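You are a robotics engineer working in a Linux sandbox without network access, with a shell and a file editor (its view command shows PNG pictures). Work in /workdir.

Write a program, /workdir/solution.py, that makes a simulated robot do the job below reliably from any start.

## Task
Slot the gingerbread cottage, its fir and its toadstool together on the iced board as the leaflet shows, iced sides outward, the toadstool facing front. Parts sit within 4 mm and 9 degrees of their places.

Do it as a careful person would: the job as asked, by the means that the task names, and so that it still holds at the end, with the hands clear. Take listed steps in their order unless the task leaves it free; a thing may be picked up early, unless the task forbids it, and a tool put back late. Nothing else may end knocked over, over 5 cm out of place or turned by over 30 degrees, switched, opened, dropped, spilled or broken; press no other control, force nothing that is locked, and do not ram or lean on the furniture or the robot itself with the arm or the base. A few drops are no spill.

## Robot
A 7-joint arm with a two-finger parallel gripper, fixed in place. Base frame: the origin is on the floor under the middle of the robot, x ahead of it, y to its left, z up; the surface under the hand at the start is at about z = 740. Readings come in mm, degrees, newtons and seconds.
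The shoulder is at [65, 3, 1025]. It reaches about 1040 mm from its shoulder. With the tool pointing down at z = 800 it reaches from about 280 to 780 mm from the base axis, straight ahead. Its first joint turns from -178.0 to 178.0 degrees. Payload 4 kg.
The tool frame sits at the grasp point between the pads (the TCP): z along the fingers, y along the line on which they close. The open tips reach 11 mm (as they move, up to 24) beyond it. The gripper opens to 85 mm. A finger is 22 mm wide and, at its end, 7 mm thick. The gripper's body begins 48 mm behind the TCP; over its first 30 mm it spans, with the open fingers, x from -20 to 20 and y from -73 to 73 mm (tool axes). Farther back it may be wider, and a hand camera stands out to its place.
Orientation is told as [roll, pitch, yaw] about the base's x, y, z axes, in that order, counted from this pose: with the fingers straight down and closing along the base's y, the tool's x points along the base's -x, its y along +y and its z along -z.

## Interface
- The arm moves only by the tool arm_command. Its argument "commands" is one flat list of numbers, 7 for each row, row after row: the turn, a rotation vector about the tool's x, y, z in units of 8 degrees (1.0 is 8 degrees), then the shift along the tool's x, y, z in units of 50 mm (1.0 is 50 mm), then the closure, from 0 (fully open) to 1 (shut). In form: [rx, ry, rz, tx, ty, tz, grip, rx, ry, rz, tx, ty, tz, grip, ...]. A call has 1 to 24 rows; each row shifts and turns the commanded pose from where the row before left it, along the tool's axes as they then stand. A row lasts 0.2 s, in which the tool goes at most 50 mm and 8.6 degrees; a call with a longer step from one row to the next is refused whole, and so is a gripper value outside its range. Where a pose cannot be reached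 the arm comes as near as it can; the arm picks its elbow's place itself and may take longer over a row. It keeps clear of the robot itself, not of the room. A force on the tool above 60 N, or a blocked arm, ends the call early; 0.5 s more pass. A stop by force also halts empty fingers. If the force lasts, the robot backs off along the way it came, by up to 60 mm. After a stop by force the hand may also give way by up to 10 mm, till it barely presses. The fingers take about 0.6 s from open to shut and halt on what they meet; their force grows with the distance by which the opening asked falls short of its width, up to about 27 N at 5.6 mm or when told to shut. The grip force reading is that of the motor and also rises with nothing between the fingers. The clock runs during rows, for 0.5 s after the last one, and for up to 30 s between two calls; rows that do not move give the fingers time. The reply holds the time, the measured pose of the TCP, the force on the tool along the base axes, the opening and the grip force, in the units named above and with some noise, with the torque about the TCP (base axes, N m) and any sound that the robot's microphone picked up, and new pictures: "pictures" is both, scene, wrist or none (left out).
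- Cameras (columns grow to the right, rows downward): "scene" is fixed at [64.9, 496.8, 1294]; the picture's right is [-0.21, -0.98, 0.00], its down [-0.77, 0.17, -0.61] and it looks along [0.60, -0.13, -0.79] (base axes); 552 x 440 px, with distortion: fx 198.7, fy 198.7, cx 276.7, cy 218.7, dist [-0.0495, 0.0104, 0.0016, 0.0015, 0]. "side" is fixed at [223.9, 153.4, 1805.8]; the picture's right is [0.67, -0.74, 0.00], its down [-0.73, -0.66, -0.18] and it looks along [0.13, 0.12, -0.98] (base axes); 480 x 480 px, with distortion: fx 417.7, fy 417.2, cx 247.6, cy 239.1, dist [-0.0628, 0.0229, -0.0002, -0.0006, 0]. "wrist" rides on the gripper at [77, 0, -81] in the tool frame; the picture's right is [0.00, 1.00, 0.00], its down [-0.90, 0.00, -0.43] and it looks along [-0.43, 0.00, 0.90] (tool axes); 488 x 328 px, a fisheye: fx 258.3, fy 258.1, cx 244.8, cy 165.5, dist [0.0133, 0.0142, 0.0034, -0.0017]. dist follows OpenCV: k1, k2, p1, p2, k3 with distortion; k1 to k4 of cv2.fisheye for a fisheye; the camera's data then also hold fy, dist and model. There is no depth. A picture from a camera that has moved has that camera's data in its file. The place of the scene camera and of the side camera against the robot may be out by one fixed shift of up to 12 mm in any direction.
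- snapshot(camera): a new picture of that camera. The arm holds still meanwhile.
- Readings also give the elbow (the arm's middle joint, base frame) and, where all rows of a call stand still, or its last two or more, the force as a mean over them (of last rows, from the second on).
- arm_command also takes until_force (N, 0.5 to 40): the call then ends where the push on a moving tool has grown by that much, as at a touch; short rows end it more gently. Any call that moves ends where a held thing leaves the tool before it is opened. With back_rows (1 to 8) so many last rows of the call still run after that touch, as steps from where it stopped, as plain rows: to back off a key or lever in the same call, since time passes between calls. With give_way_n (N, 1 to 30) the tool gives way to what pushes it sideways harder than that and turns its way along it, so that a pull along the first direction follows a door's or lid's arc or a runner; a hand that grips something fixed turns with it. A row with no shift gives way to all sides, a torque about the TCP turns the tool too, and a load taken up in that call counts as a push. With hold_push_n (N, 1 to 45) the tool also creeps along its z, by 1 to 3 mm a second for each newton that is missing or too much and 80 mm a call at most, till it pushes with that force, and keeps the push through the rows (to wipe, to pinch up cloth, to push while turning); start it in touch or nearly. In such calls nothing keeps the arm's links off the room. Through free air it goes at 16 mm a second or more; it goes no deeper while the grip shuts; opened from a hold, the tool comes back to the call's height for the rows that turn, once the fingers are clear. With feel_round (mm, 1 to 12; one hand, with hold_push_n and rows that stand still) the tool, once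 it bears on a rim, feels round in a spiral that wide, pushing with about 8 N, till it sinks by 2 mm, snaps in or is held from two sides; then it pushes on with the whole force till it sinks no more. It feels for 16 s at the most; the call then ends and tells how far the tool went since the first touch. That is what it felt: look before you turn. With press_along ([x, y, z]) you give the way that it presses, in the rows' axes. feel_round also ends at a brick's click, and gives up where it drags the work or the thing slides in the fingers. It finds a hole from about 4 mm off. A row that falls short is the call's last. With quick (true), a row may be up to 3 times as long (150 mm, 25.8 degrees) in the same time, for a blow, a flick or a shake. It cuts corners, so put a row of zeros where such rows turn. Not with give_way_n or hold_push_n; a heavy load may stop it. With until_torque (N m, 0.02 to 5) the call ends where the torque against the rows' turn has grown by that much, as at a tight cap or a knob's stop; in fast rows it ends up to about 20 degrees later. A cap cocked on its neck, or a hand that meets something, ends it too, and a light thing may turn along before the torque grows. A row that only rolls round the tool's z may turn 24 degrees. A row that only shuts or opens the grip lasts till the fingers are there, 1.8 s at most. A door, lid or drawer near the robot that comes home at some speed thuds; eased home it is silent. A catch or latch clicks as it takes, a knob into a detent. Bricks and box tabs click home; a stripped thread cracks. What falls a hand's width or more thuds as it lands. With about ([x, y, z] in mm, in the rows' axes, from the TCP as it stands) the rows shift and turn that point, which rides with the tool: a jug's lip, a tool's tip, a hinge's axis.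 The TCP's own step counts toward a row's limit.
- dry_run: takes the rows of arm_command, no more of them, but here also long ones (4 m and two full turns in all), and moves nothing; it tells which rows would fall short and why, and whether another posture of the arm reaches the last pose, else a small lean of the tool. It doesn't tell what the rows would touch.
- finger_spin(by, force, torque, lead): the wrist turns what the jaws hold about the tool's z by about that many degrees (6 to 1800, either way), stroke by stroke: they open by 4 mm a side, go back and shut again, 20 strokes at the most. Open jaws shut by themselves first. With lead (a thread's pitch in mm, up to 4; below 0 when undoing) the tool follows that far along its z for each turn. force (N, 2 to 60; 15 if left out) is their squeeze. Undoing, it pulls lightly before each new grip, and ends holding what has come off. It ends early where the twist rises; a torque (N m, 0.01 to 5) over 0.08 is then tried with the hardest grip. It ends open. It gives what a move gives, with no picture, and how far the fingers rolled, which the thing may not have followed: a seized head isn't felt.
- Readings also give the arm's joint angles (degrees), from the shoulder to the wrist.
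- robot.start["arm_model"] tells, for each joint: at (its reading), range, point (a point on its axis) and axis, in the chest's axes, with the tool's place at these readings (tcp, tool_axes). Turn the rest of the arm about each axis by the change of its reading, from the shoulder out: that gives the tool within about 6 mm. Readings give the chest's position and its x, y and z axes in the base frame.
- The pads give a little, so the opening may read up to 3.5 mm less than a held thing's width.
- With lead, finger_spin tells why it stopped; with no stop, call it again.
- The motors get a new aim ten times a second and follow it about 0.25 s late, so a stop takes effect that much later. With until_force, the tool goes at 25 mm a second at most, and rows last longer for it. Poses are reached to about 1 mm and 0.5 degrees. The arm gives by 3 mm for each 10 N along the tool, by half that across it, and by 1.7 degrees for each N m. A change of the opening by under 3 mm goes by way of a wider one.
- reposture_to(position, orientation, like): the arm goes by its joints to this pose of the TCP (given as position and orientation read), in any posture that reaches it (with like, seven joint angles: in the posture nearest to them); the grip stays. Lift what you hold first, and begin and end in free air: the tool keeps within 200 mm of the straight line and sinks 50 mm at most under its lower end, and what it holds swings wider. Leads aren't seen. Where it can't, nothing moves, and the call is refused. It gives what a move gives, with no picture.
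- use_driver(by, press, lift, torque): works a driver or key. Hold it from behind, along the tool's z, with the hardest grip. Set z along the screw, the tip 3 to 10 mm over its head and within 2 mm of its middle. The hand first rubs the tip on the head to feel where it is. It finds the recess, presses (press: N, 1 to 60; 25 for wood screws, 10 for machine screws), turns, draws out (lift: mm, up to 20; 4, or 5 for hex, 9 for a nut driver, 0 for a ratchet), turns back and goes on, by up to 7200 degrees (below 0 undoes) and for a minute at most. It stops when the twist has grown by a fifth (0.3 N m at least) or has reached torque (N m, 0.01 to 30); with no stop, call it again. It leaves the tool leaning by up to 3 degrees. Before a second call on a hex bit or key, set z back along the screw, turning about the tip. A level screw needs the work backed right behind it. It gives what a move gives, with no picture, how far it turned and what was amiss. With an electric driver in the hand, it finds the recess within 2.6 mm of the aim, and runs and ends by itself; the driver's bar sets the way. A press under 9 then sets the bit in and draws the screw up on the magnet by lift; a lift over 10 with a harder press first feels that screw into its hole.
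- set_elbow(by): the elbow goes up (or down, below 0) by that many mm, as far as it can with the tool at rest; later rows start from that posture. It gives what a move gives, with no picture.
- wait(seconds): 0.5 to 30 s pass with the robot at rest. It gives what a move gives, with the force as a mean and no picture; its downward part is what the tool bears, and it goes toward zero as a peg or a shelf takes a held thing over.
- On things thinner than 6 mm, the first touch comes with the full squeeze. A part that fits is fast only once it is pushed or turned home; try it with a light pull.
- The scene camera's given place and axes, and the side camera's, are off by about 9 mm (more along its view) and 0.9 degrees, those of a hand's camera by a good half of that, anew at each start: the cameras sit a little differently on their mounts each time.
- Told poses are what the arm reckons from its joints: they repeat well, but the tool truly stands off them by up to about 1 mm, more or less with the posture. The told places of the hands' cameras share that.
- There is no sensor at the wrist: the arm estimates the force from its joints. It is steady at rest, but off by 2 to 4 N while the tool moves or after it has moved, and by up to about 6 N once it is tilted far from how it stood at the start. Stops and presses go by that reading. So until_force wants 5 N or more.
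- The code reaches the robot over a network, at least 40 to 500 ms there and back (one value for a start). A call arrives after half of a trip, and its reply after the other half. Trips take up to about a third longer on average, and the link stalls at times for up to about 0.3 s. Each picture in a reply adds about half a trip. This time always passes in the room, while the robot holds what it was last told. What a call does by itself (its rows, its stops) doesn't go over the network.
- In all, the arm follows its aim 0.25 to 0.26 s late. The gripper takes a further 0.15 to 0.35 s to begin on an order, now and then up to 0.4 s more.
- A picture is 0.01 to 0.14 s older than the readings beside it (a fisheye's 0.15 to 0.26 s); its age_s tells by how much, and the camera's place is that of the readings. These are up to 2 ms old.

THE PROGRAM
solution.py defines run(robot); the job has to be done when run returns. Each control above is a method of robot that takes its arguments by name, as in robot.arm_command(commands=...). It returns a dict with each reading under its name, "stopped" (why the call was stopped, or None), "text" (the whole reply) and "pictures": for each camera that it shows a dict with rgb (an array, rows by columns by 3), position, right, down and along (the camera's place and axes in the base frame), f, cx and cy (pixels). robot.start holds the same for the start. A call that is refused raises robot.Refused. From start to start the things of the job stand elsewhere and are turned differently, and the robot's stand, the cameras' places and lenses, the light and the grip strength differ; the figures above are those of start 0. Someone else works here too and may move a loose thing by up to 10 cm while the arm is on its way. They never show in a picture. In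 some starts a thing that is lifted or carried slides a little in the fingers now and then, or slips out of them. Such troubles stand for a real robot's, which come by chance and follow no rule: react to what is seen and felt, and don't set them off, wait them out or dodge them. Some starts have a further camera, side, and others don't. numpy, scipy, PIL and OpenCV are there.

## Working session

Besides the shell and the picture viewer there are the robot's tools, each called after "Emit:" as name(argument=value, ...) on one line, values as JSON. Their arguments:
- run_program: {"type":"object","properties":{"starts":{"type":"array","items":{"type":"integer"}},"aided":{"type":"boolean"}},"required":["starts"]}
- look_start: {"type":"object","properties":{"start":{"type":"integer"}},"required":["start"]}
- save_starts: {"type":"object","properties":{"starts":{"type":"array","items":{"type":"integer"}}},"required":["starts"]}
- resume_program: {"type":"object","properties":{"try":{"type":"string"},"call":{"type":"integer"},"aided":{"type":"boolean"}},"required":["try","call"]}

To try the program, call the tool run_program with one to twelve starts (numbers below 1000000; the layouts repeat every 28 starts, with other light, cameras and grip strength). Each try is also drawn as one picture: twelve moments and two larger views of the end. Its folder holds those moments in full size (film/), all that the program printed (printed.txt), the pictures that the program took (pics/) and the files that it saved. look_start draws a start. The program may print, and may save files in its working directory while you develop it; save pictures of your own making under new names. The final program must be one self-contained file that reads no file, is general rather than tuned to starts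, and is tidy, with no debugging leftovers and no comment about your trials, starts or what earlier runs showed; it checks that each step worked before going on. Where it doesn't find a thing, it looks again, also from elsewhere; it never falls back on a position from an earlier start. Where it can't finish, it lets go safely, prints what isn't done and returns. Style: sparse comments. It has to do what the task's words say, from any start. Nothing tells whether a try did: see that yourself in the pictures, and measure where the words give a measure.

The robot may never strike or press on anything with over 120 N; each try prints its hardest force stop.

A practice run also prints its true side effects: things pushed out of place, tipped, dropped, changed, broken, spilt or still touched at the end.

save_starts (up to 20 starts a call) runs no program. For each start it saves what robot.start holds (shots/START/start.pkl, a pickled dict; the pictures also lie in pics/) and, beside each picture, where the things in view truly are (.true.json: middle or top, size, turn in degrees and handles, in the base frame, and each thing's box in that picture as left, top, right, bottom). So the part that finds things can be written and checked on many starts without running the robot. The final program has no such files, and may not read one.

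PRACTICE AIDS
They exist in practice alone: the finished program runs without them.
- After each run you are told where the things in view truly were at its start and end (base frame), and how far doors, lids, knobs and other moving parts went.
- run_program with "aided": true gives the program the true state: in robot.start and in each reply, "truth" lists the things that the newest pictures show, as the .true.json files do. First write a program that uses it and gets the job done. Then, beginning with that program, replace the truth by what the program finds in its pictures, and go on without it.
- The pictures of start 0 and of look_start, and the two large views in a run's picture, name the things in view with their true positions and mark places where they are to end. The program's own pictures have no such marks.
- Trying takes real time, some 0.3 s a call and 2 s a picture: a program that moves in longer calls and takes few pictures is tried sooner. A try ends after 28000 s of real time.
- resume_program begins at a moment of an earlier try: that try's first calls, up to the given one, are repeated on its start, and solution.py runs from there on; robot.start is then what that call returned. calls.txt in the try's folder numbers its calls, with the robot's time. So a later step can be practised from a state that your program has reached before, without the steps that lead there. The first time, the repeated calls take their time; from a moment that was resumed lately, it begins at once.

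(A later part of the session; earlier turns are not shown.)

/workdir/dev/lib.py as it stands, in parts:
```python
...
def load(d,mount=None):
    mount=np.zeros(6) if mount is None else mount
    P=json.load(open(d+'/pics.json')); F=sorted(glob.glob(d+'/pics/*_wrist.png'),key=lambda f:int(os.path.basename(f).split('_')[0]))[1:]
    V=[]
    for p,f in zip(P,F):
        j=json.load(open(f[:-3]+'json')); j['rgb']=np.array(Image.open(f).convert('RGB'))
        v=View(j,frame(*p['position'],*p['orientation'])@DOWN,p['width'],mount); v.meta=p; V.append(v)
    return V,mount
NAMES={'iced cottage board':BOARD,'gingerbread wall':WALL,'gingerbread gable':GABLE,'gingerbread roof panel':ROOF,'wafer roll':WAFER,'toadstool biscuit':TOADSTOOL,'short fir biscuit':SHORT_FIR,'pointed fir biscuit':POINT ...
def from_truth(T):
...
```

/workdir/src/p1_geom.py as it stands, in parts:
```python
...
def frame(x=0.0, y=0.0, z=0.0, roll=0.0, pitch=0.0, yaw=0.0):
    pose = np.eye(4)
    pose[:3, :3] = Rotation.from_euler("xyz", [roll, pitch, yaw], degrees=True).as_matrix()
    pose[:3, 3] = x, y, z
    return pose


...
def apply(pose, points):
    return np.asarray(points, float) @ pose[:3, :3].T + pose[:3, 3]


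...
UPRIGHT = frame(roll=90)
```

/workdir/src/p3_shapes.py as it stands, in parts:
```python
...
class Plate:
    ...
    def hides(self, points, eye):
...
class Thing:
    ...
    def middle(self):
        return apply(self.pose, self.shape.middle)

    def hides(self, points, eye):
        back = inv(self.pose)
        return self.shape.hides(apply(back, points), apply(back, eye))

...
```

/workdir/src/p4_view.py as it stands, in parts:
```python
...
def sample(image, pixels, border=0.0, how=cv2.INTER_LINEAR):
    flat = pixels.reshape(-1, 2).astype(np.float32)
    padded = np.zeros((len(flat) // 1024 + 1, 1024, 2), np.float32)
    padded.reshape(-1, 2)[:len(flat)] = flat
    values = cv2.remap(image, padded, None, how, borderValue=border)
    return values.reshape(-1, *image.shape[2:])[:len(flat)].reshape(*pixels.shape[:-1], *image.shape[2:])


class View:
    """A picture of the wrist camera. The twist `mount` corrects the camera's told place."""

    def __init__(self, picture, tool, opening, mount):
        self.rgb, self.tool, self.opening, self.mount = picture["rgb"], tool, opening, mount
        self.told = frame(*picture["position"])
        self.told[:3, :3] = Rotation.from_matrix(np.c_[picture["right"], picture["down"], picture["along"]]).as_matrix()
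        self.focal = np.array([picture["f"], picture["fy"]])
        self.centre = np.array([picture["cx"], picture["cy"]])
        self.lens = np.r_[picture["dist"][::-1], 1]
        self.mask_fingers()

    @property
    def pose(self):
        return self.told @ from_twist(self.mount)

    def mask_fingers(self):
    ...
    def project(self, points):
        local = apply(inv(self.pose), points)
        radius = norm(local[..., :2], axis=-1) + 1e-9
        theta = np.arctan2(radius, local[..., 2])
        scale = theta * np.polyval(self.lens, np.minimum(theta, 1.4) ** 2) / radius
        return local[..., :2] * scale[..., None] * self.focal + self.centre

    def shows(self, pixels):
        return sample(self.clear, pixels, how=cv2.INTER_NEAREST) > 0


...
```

View /tmp/m.png

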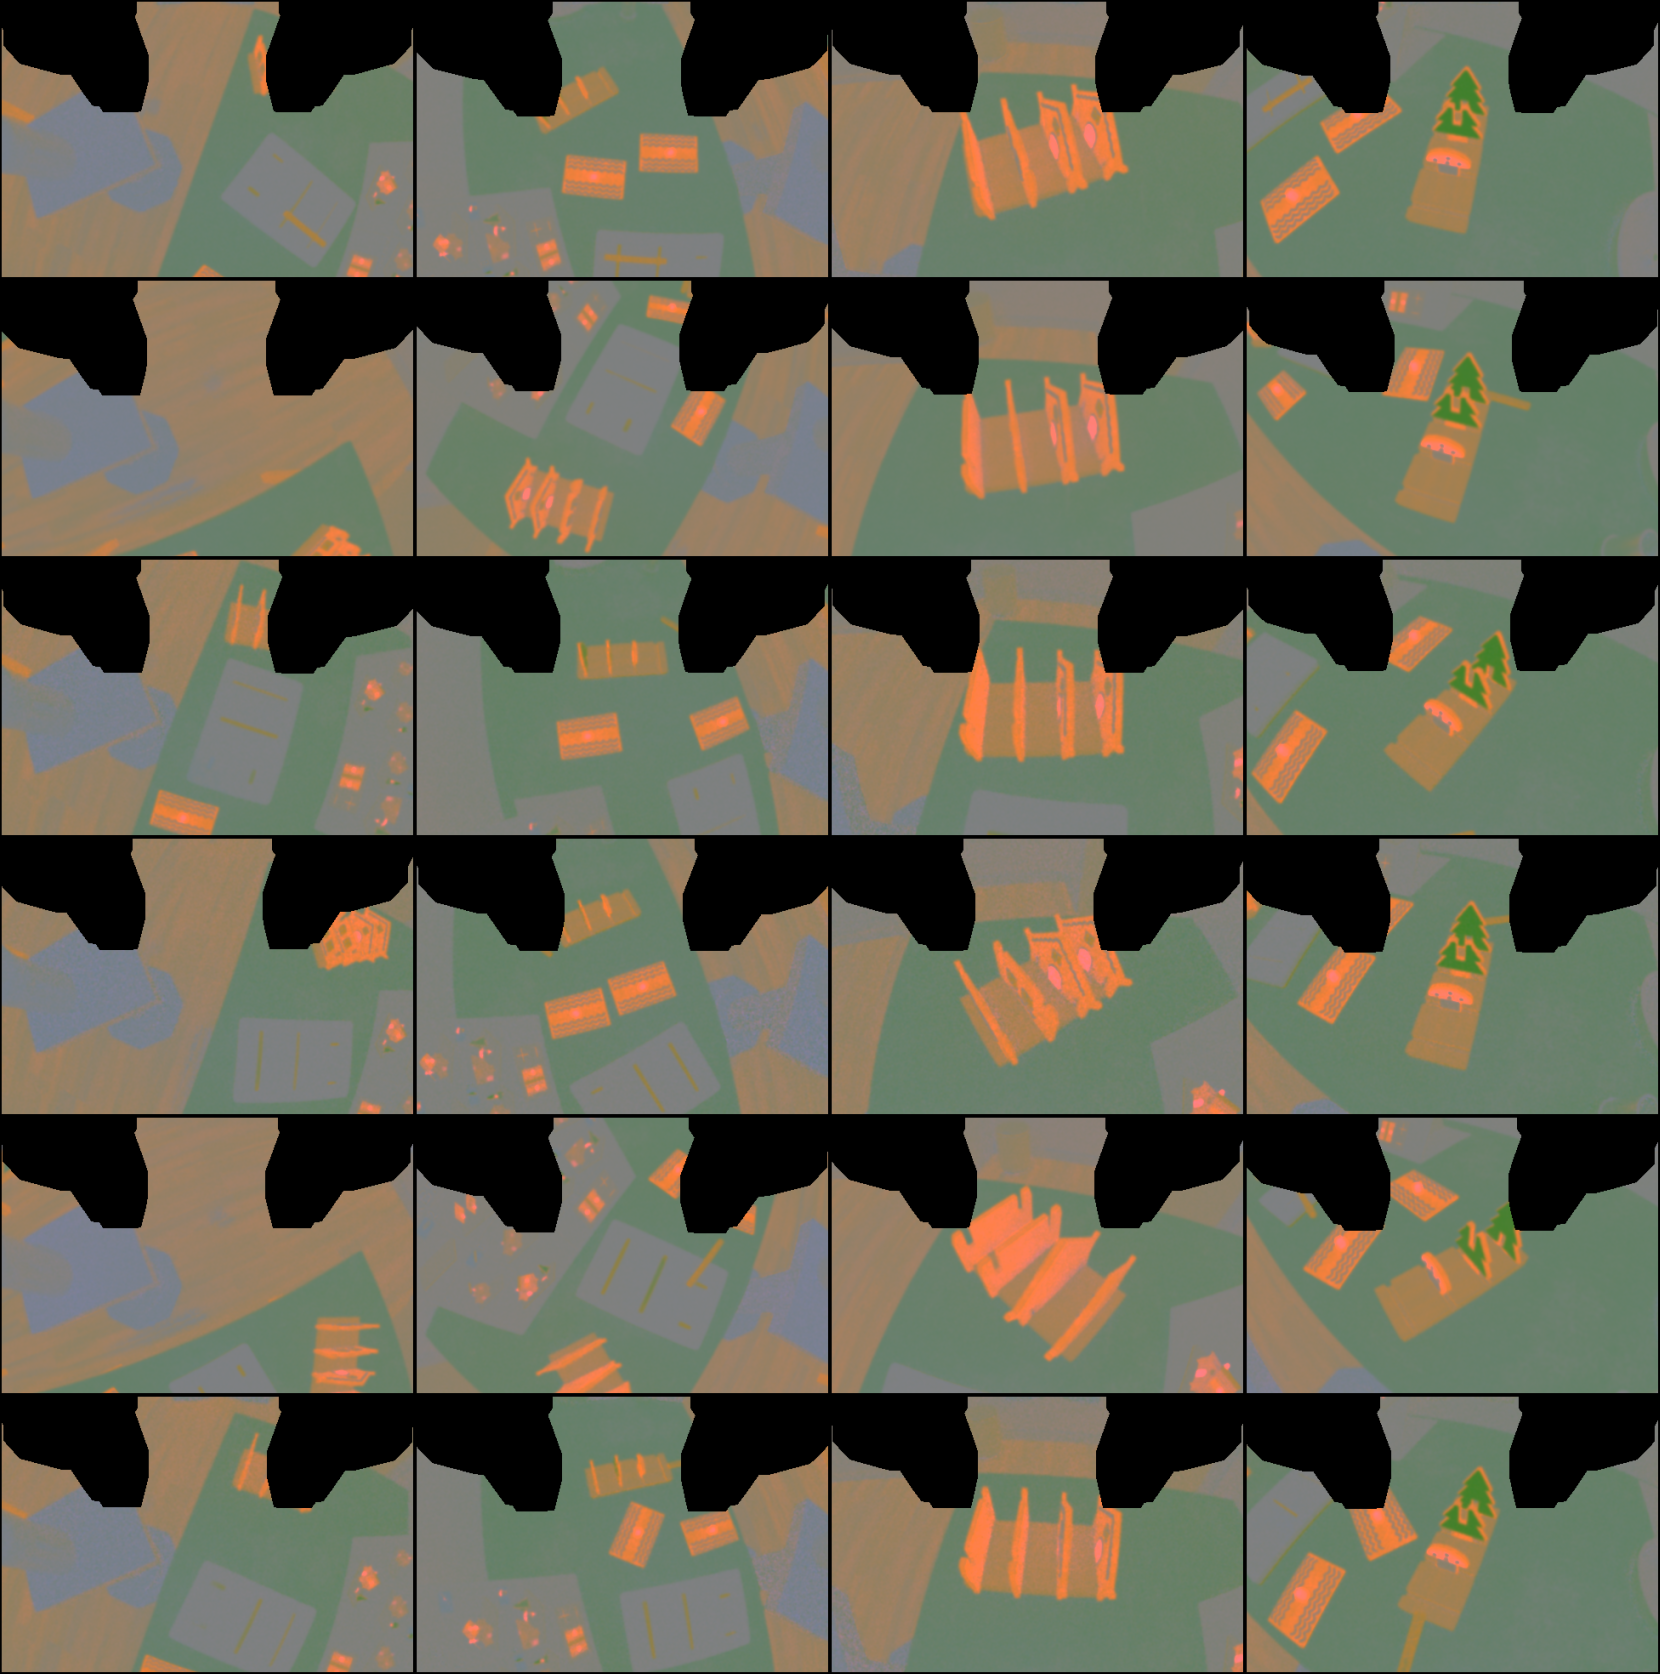

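```bash
cd /workdir && export OMP_NUM_THREADS=1 && cat > src/p5_find.py <<'E'
# ---------------------------------------------------------------- finding by colour

# Logarithms of red over green and of green over blue, counted from the table's.
TINTS = {"table": (0.0, 0.0), "white": (0.09, -0.08), "floor": (0.21, 0.02), "wood": (0.21, 0.15),
         "baked": (0.42, 0.23), "red": (0.78, -0.02), "green": (-0.12, 0.34)}
WARM = ("wood", "baked", "red", "green")
GROUND = ("table", "white")
CELL = 3.0


def tint(rgb):
    level = np.log(cv2.GaussianBlur(rgb.astype(np.float32), (0, 0), 0.8) + 4)
    return level[..., :2] - level[..., 1:]


def table_tint(views):
    tints = np.vstack([tint(view.rgb)[view.clear > 0][::7] for view in views])
    green = tints[:, 1] - tints[:, 0]
    mode = np.median(tints[green > np.percentile(green, 88)], 0)
    for _ in range(8):
        mode = tints[norm(tints - mode, axis=1) < 0.05].mean(0)
    return mode


def colour_mask(view, colours):
    if view.labels is None:
        view.labels = norm((tint(view.rgb) - view.cast)[:, :, None] - list(TINTS.values()), axis=3).argmin(2)
    return np.isin(list(TINTS), colours).astype(np.float32)[view.labels]


def colour_votes(views, points, colours, others=()):
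    """In how many views each point has one of the colours, and in how many it shows."""
    votes, seen = np.zeros((2, *points.shape[:-1]), np.float32)
    for view in views:
        pixels = view.project(points)
        shown = view.shows(pixels)
        for other in others:
            shown &= ~other.hides(points, view.pose[:3, 3])
        votes += shown * sample(colour_mask(view, colours), pixels)
        seen += shown
    return votes, seen


def grid(span, z, cell=CELL):
    ticks = cell * np.arange(-int(span / cell), int(span / cell) + 1)
    return np.dstack([*np.meshgrid(ticks, ticks), np.full((len(ticks),) * 2, z)])


def section(things, z, inner, outer):
    """The points at this height that lie between two distances from the things."""
    points = grid(260, z, CELL / 2).reshape(-1, 3)
    distance = np.min([thing.distance(points) for thing in things], 0)
    return points[(inner < distance) & (distance < outer)]


def search(views, layers, centre, span, count=6):
    """The level poses round the centre at which layers of points (points, colours, weight) match best."""
    layers = [(points, colours, weight / sum(layer[2] for layer in layers)) for points, colours, weight in layers]
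    maps = []
    for points, colours, _ in layers:
        votes, seen = colour_votes(views, grid(span + 140, points[0, 2]) + [*centre[:2], 0], colours)
        maps.append((votes + 0.04) / (seen + 0.1))
    scores = []
    for yaw in range(0, 360, 5):
        score = 0
        for (points, _, weight), colour_map in zip(layers, maps):
            cells = np.round(apply(frame(yaw=yaw), points)[:, :2] / CELL).astype(int)
            half = abs(cells).max()
            kernel = np.zeros((2 * half + 1,) * 2, np.float32)
            np.add.at(kernel, tuple(cells.T[::-1] + half), weight / len(cells))
            score = score + cv2.filter2D(colour_map, -1, kernel, borderType=cv2.BORDER_CONSTANT)
        scores.append(score)
    places = grid(span + 140, 0)
    best, yaws, found = np.max(scores, 0) * (norm(places, axis=2) < span), 5 * np.argmax(scores, 0), []
    for _ in range(count):
        index = np.unravel_index(best.argmax(), best.shape)
        found.append((best[index], frame(*places[index][:2] + centre[:2], yaw=yaws[index])))
        best[norm(places - places[index], axis=2) < 30] = 0
    return found


E
python - <<'E'
s=open('src/p4_view.py').read()
s=s.replace('''    """A picture of the wrist camera. The twist `mount` corrects the camera's told place."""

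    def __init__(self, picture, tool, opening, mount):
        self.rgb, self.tool, self.opening, self.mount = picture["rgb"], tool, opening, mount
''','''    """A picture of the wrist camera. All views share `mount`, which corrects its told place, and the colour `cast`."""

    def __init__(self, picture, tool, opening, mount, cast):
        self.rgb, self.tool, self.opening, self.mount, self.cast = picture["rgb"], tool, opening, mount, cast
        self.labels = None
''')
open('src/p4_view.py','w').write(s)
s=open('dev/lib.py').read()
s=s.replace("    V=[]\n","    V=[]; cast=np.zeros(2)\n").replace("p['width'],mount)","p['width'],mount,cast)").replace("    return V,mount","    cast[:]=table_tint(V[:8])\n    return V,mount")
open('dev/lib.py','w').write(s)
E
cd dev; cat > t5.py <<'E'
from lib import *
import time
def layers(shape,z=740):
    if shape is BOARD:
        t=[Thing(shape,frame(z=z+16))]; return [(section(t,z+15,-99,0),('white',),1),(section(t,z+15,6,16),('table',),1)]
    if shape is ROOF:
        t=[Thing(shape,frame(z=z+3.5))]; return [(section(t,z+6,-99,0),WARM,1),(section(t,z+6,4,10),GROUND,1),(grid(4,z+17,1).reshape(-1,3),('red',),.5)]
    if shape is WAFER:
        t=[Thing(shape,frame(z=z+6))]; return [(section(t,z+7,-99,-1.5),('wood',),1),(section(t,z+7,3,9),GROUND,1)]
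    if shape is LEAFLET:
        t=[Thing(shape,frame(y=-96,z=z,roll=62))]; return [(section(t,z+15,-99,3),('white',),1),(section(t,z+70,-99,3),('white',),.5),(np.array([(x,-108,z) for x in range(-210,211,3)]),('table',),1),(np.array([(x,y,z+20) for x in (-222,222) for y in range(-100,-70)]),('table',),1)]
    t=[Thing(shape,frame(z=z)@UPRIGHT)]
    L=[(section(t,z+9,-99,0)+[0,0,10],WARM,1),(section(t,z+9,5,14)+[0,0,10],('table',),1)]
    if shape is LONG_RACK: L.append((section([Thing(WALL,frame(x,0,z+10,yaw=90)@UPRIGHT) for x in (-75,-25,25,75)],z+55,-99,0),('baked','red'),1))
    else: L.append((section(t,z+19,-99,0),('wood','green'),.5))
    return L
for d in sorted(glob.glob('../runs/011*')):
    V,m=load(d); T=from_truth(json.load(open(d+'/truth.json'))); print(d)
    for s,z in ((BOARD,740),(ROOF,740),(WAFER,740),(WAFER,756),(LONG_RACK,740),(SHORT_RACK,740),(LEAFLET,740)):
        if s is ROOF:
            m[:]=np.load(d+'/mount.npy'); [v.mask_fingers() for v in V]
        t0=time.time(); F=search(V[:8],layers(s,z),np.array([430,230]),680,4)
        print('  %-10s %.1fs'%(s.name,time.time()-t0),*['%.2f:%d'%(q,min(norm(t.middle[:2]-(p[:2,3] if s is not LEAFLET else apply(p,[0,-26,0])[:2])) for t in T if t.shape is s)) for q,p in F])
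E
python t5.py
```

```text
../runs/011_start29
  board      3.1s 0.93:1 0.78:30 0.74:704 0.74:740
  roof panel 2.6s 0.87:2 0.86:0 0.67:545 0.66:186
  wafer roll 2.1s 0.73:335 0.71:322 0.69:327 0.68:386
  wafer roll 2.1s 0.89:2 0.78:33 0.75:38 0.65:365
  long rack  3.3s 0.64:2 0.62:704 0.57:30 0.56:706
  short rack 3.2s 0.82:1 0.72:30 0.71:31 0.65:60
  leaflet    3.3s 0.94:4 0.81:31 0.78:37 0.77:63
../runs/011_start35
  board      3.3s 0.86:8 0.80:22 0.77:38 0.72:52
  roof panel 2.7s 0.88:4 0.86:2 0.66:188 0.65:132
  wafer roll 2.2s 0.78:2 0.71:154 0.71:32 0.71:646
  wafer roll 2.3s 0.72:5 0.67:157 0.65:26 0.63:146
  long rack  3.3s 0.65:5 0.60:26 0.60:34 0.60:35
  short rack 3.1s 0.82:4 0.79:26 0.75:34 0.71:57
  leaflet    3.3s 0.95:6 0.82:224 0.81:234 0.79:31
../runs/011_start36
  board      3.3s 0.88:5 0.77:25 0.73:52 0.73:36
  roof panel 2.7s 0.89:2 0.88:1 0.67:188 0.65:159
  wafer roll 2.3s 0.97:2 0.83:28 0.83:32 0.71:62
  wafer roll 2.3s 0.64:5 0.63:141 0.61:89 0.61:113
  long rack  3.3s 0.67:1 0.62:634 0.62:29 0.57:30
  short rack 3.3s 0.88:3 0.78:32 0.78:27 0.71:58
  leaflet    3.6s 0.95:6 0.84:32 0.81:292 0.81:30
../runs/011_start40
  board      3.5s 0.93:3 0.79:33 0.79:28 0.74:27
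  roof panel 2.8s 0.91:1 0.90:1 0.68:187 0.64:196
  wafer roll 2.5s 0.93:3 0.83:27 0.81:33 0.73:192
  wafer roll 2.3s 0.80:12 0.73:20 0.68:42 0.65:49
  long rack  3.2s 0.67:6 0.63:24 0.63:682 0.60:51
  short rack 3.2s 0.85:1 0.76:30 0.73:29 0.70:60
  leaflet    3.3s 0.93:3 0.81:29 0.81:41 0.79:60
../runs/011_start43
  board      3.3s 0.84:5 0.72:28 0.71:25 0.71:35
  roof panel 2.7s 0.89:1 0.87:2 0.66:158 0.64:180
  wafer roll 2.1s 0.82:4 0.76:26 0.72:34 0.68:335
  wafer roll 2.1s 0.94:2 0.83:32 0.80:29 0.68:59
  long rack  3.1s 0.72:6 0.62:25 0.62:636 0.62:36
  short rack 2.9s 0.87:3 0.76:35 0.75:28 0.67:66
  leaflet    3.3s 0.93:4 0.81:28 0.80:34 0.77:58
../runs/011_start47
  board      3.2s 0.89:3 0.76:26 0.74:675 0.74:30
  roof panel 2.6s 0.88:1 0.87:2 0.66:147 0.62:140
  wafer roll 2.2s 0.85:2 0.73:30 0.72:115 0.71:31
  wafer roll 2.1s 0.83:7 0.76:24 0.68:54 0.68:37
  long rack  2.9s 0.66:3 0.61:664 0.60:35 0.56:30
  short rack 2.6s 0.83:3 0.76:36 0.74:29 0.70:70
  leaflet    2.8s 0.94:6 0.81:35 0.80:38 0.78:81
../runs/011_start49
  board      3.0s 0.95:1 0.80:31 0.80:30 0.75:746
  roof panel 2.4s 0.88:1 0.86:1 0.67:160 0.65:181
  wafer roll 1.9s 0.74:5 0.72:441 0.71:34 0.70:414
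  wafer roll 1.9s 0.85:1 0.75:33 0.73:31 0.65:62
  long rack  2.9s 0.65:3 0.63:699 0.59:33 0.56:705
  short rack 2.7s 0.88:2 0.77:29 0.77:32 0.69:59
  leaflet    3.0s 0.95:2 0.81:34 0.80:34 0.79:65
../runs/011_start53
  board      3.1s 0.92:1 0.79:29 0.76:30 0.74:59
  roof panel 2.5s 0.90:1 0.88:1 0.66:171 0.66:188
  wafer roll 1.9s 0.92:1 0.79:31 0.79:30 0.75:142
  wafer roll 1.9s 0.67:147 0.67:19 0.66:194 0.66:95
  long rack  3.0s 0.63:2 0.61:30 0.60:688 0.56:43
  short rack 2.8s 0.85:4 0.77:28 0.77:32 0.72:58
  leaflet    3.0s 0.95:3 0.81:209 0.79:33 0.79:29
```

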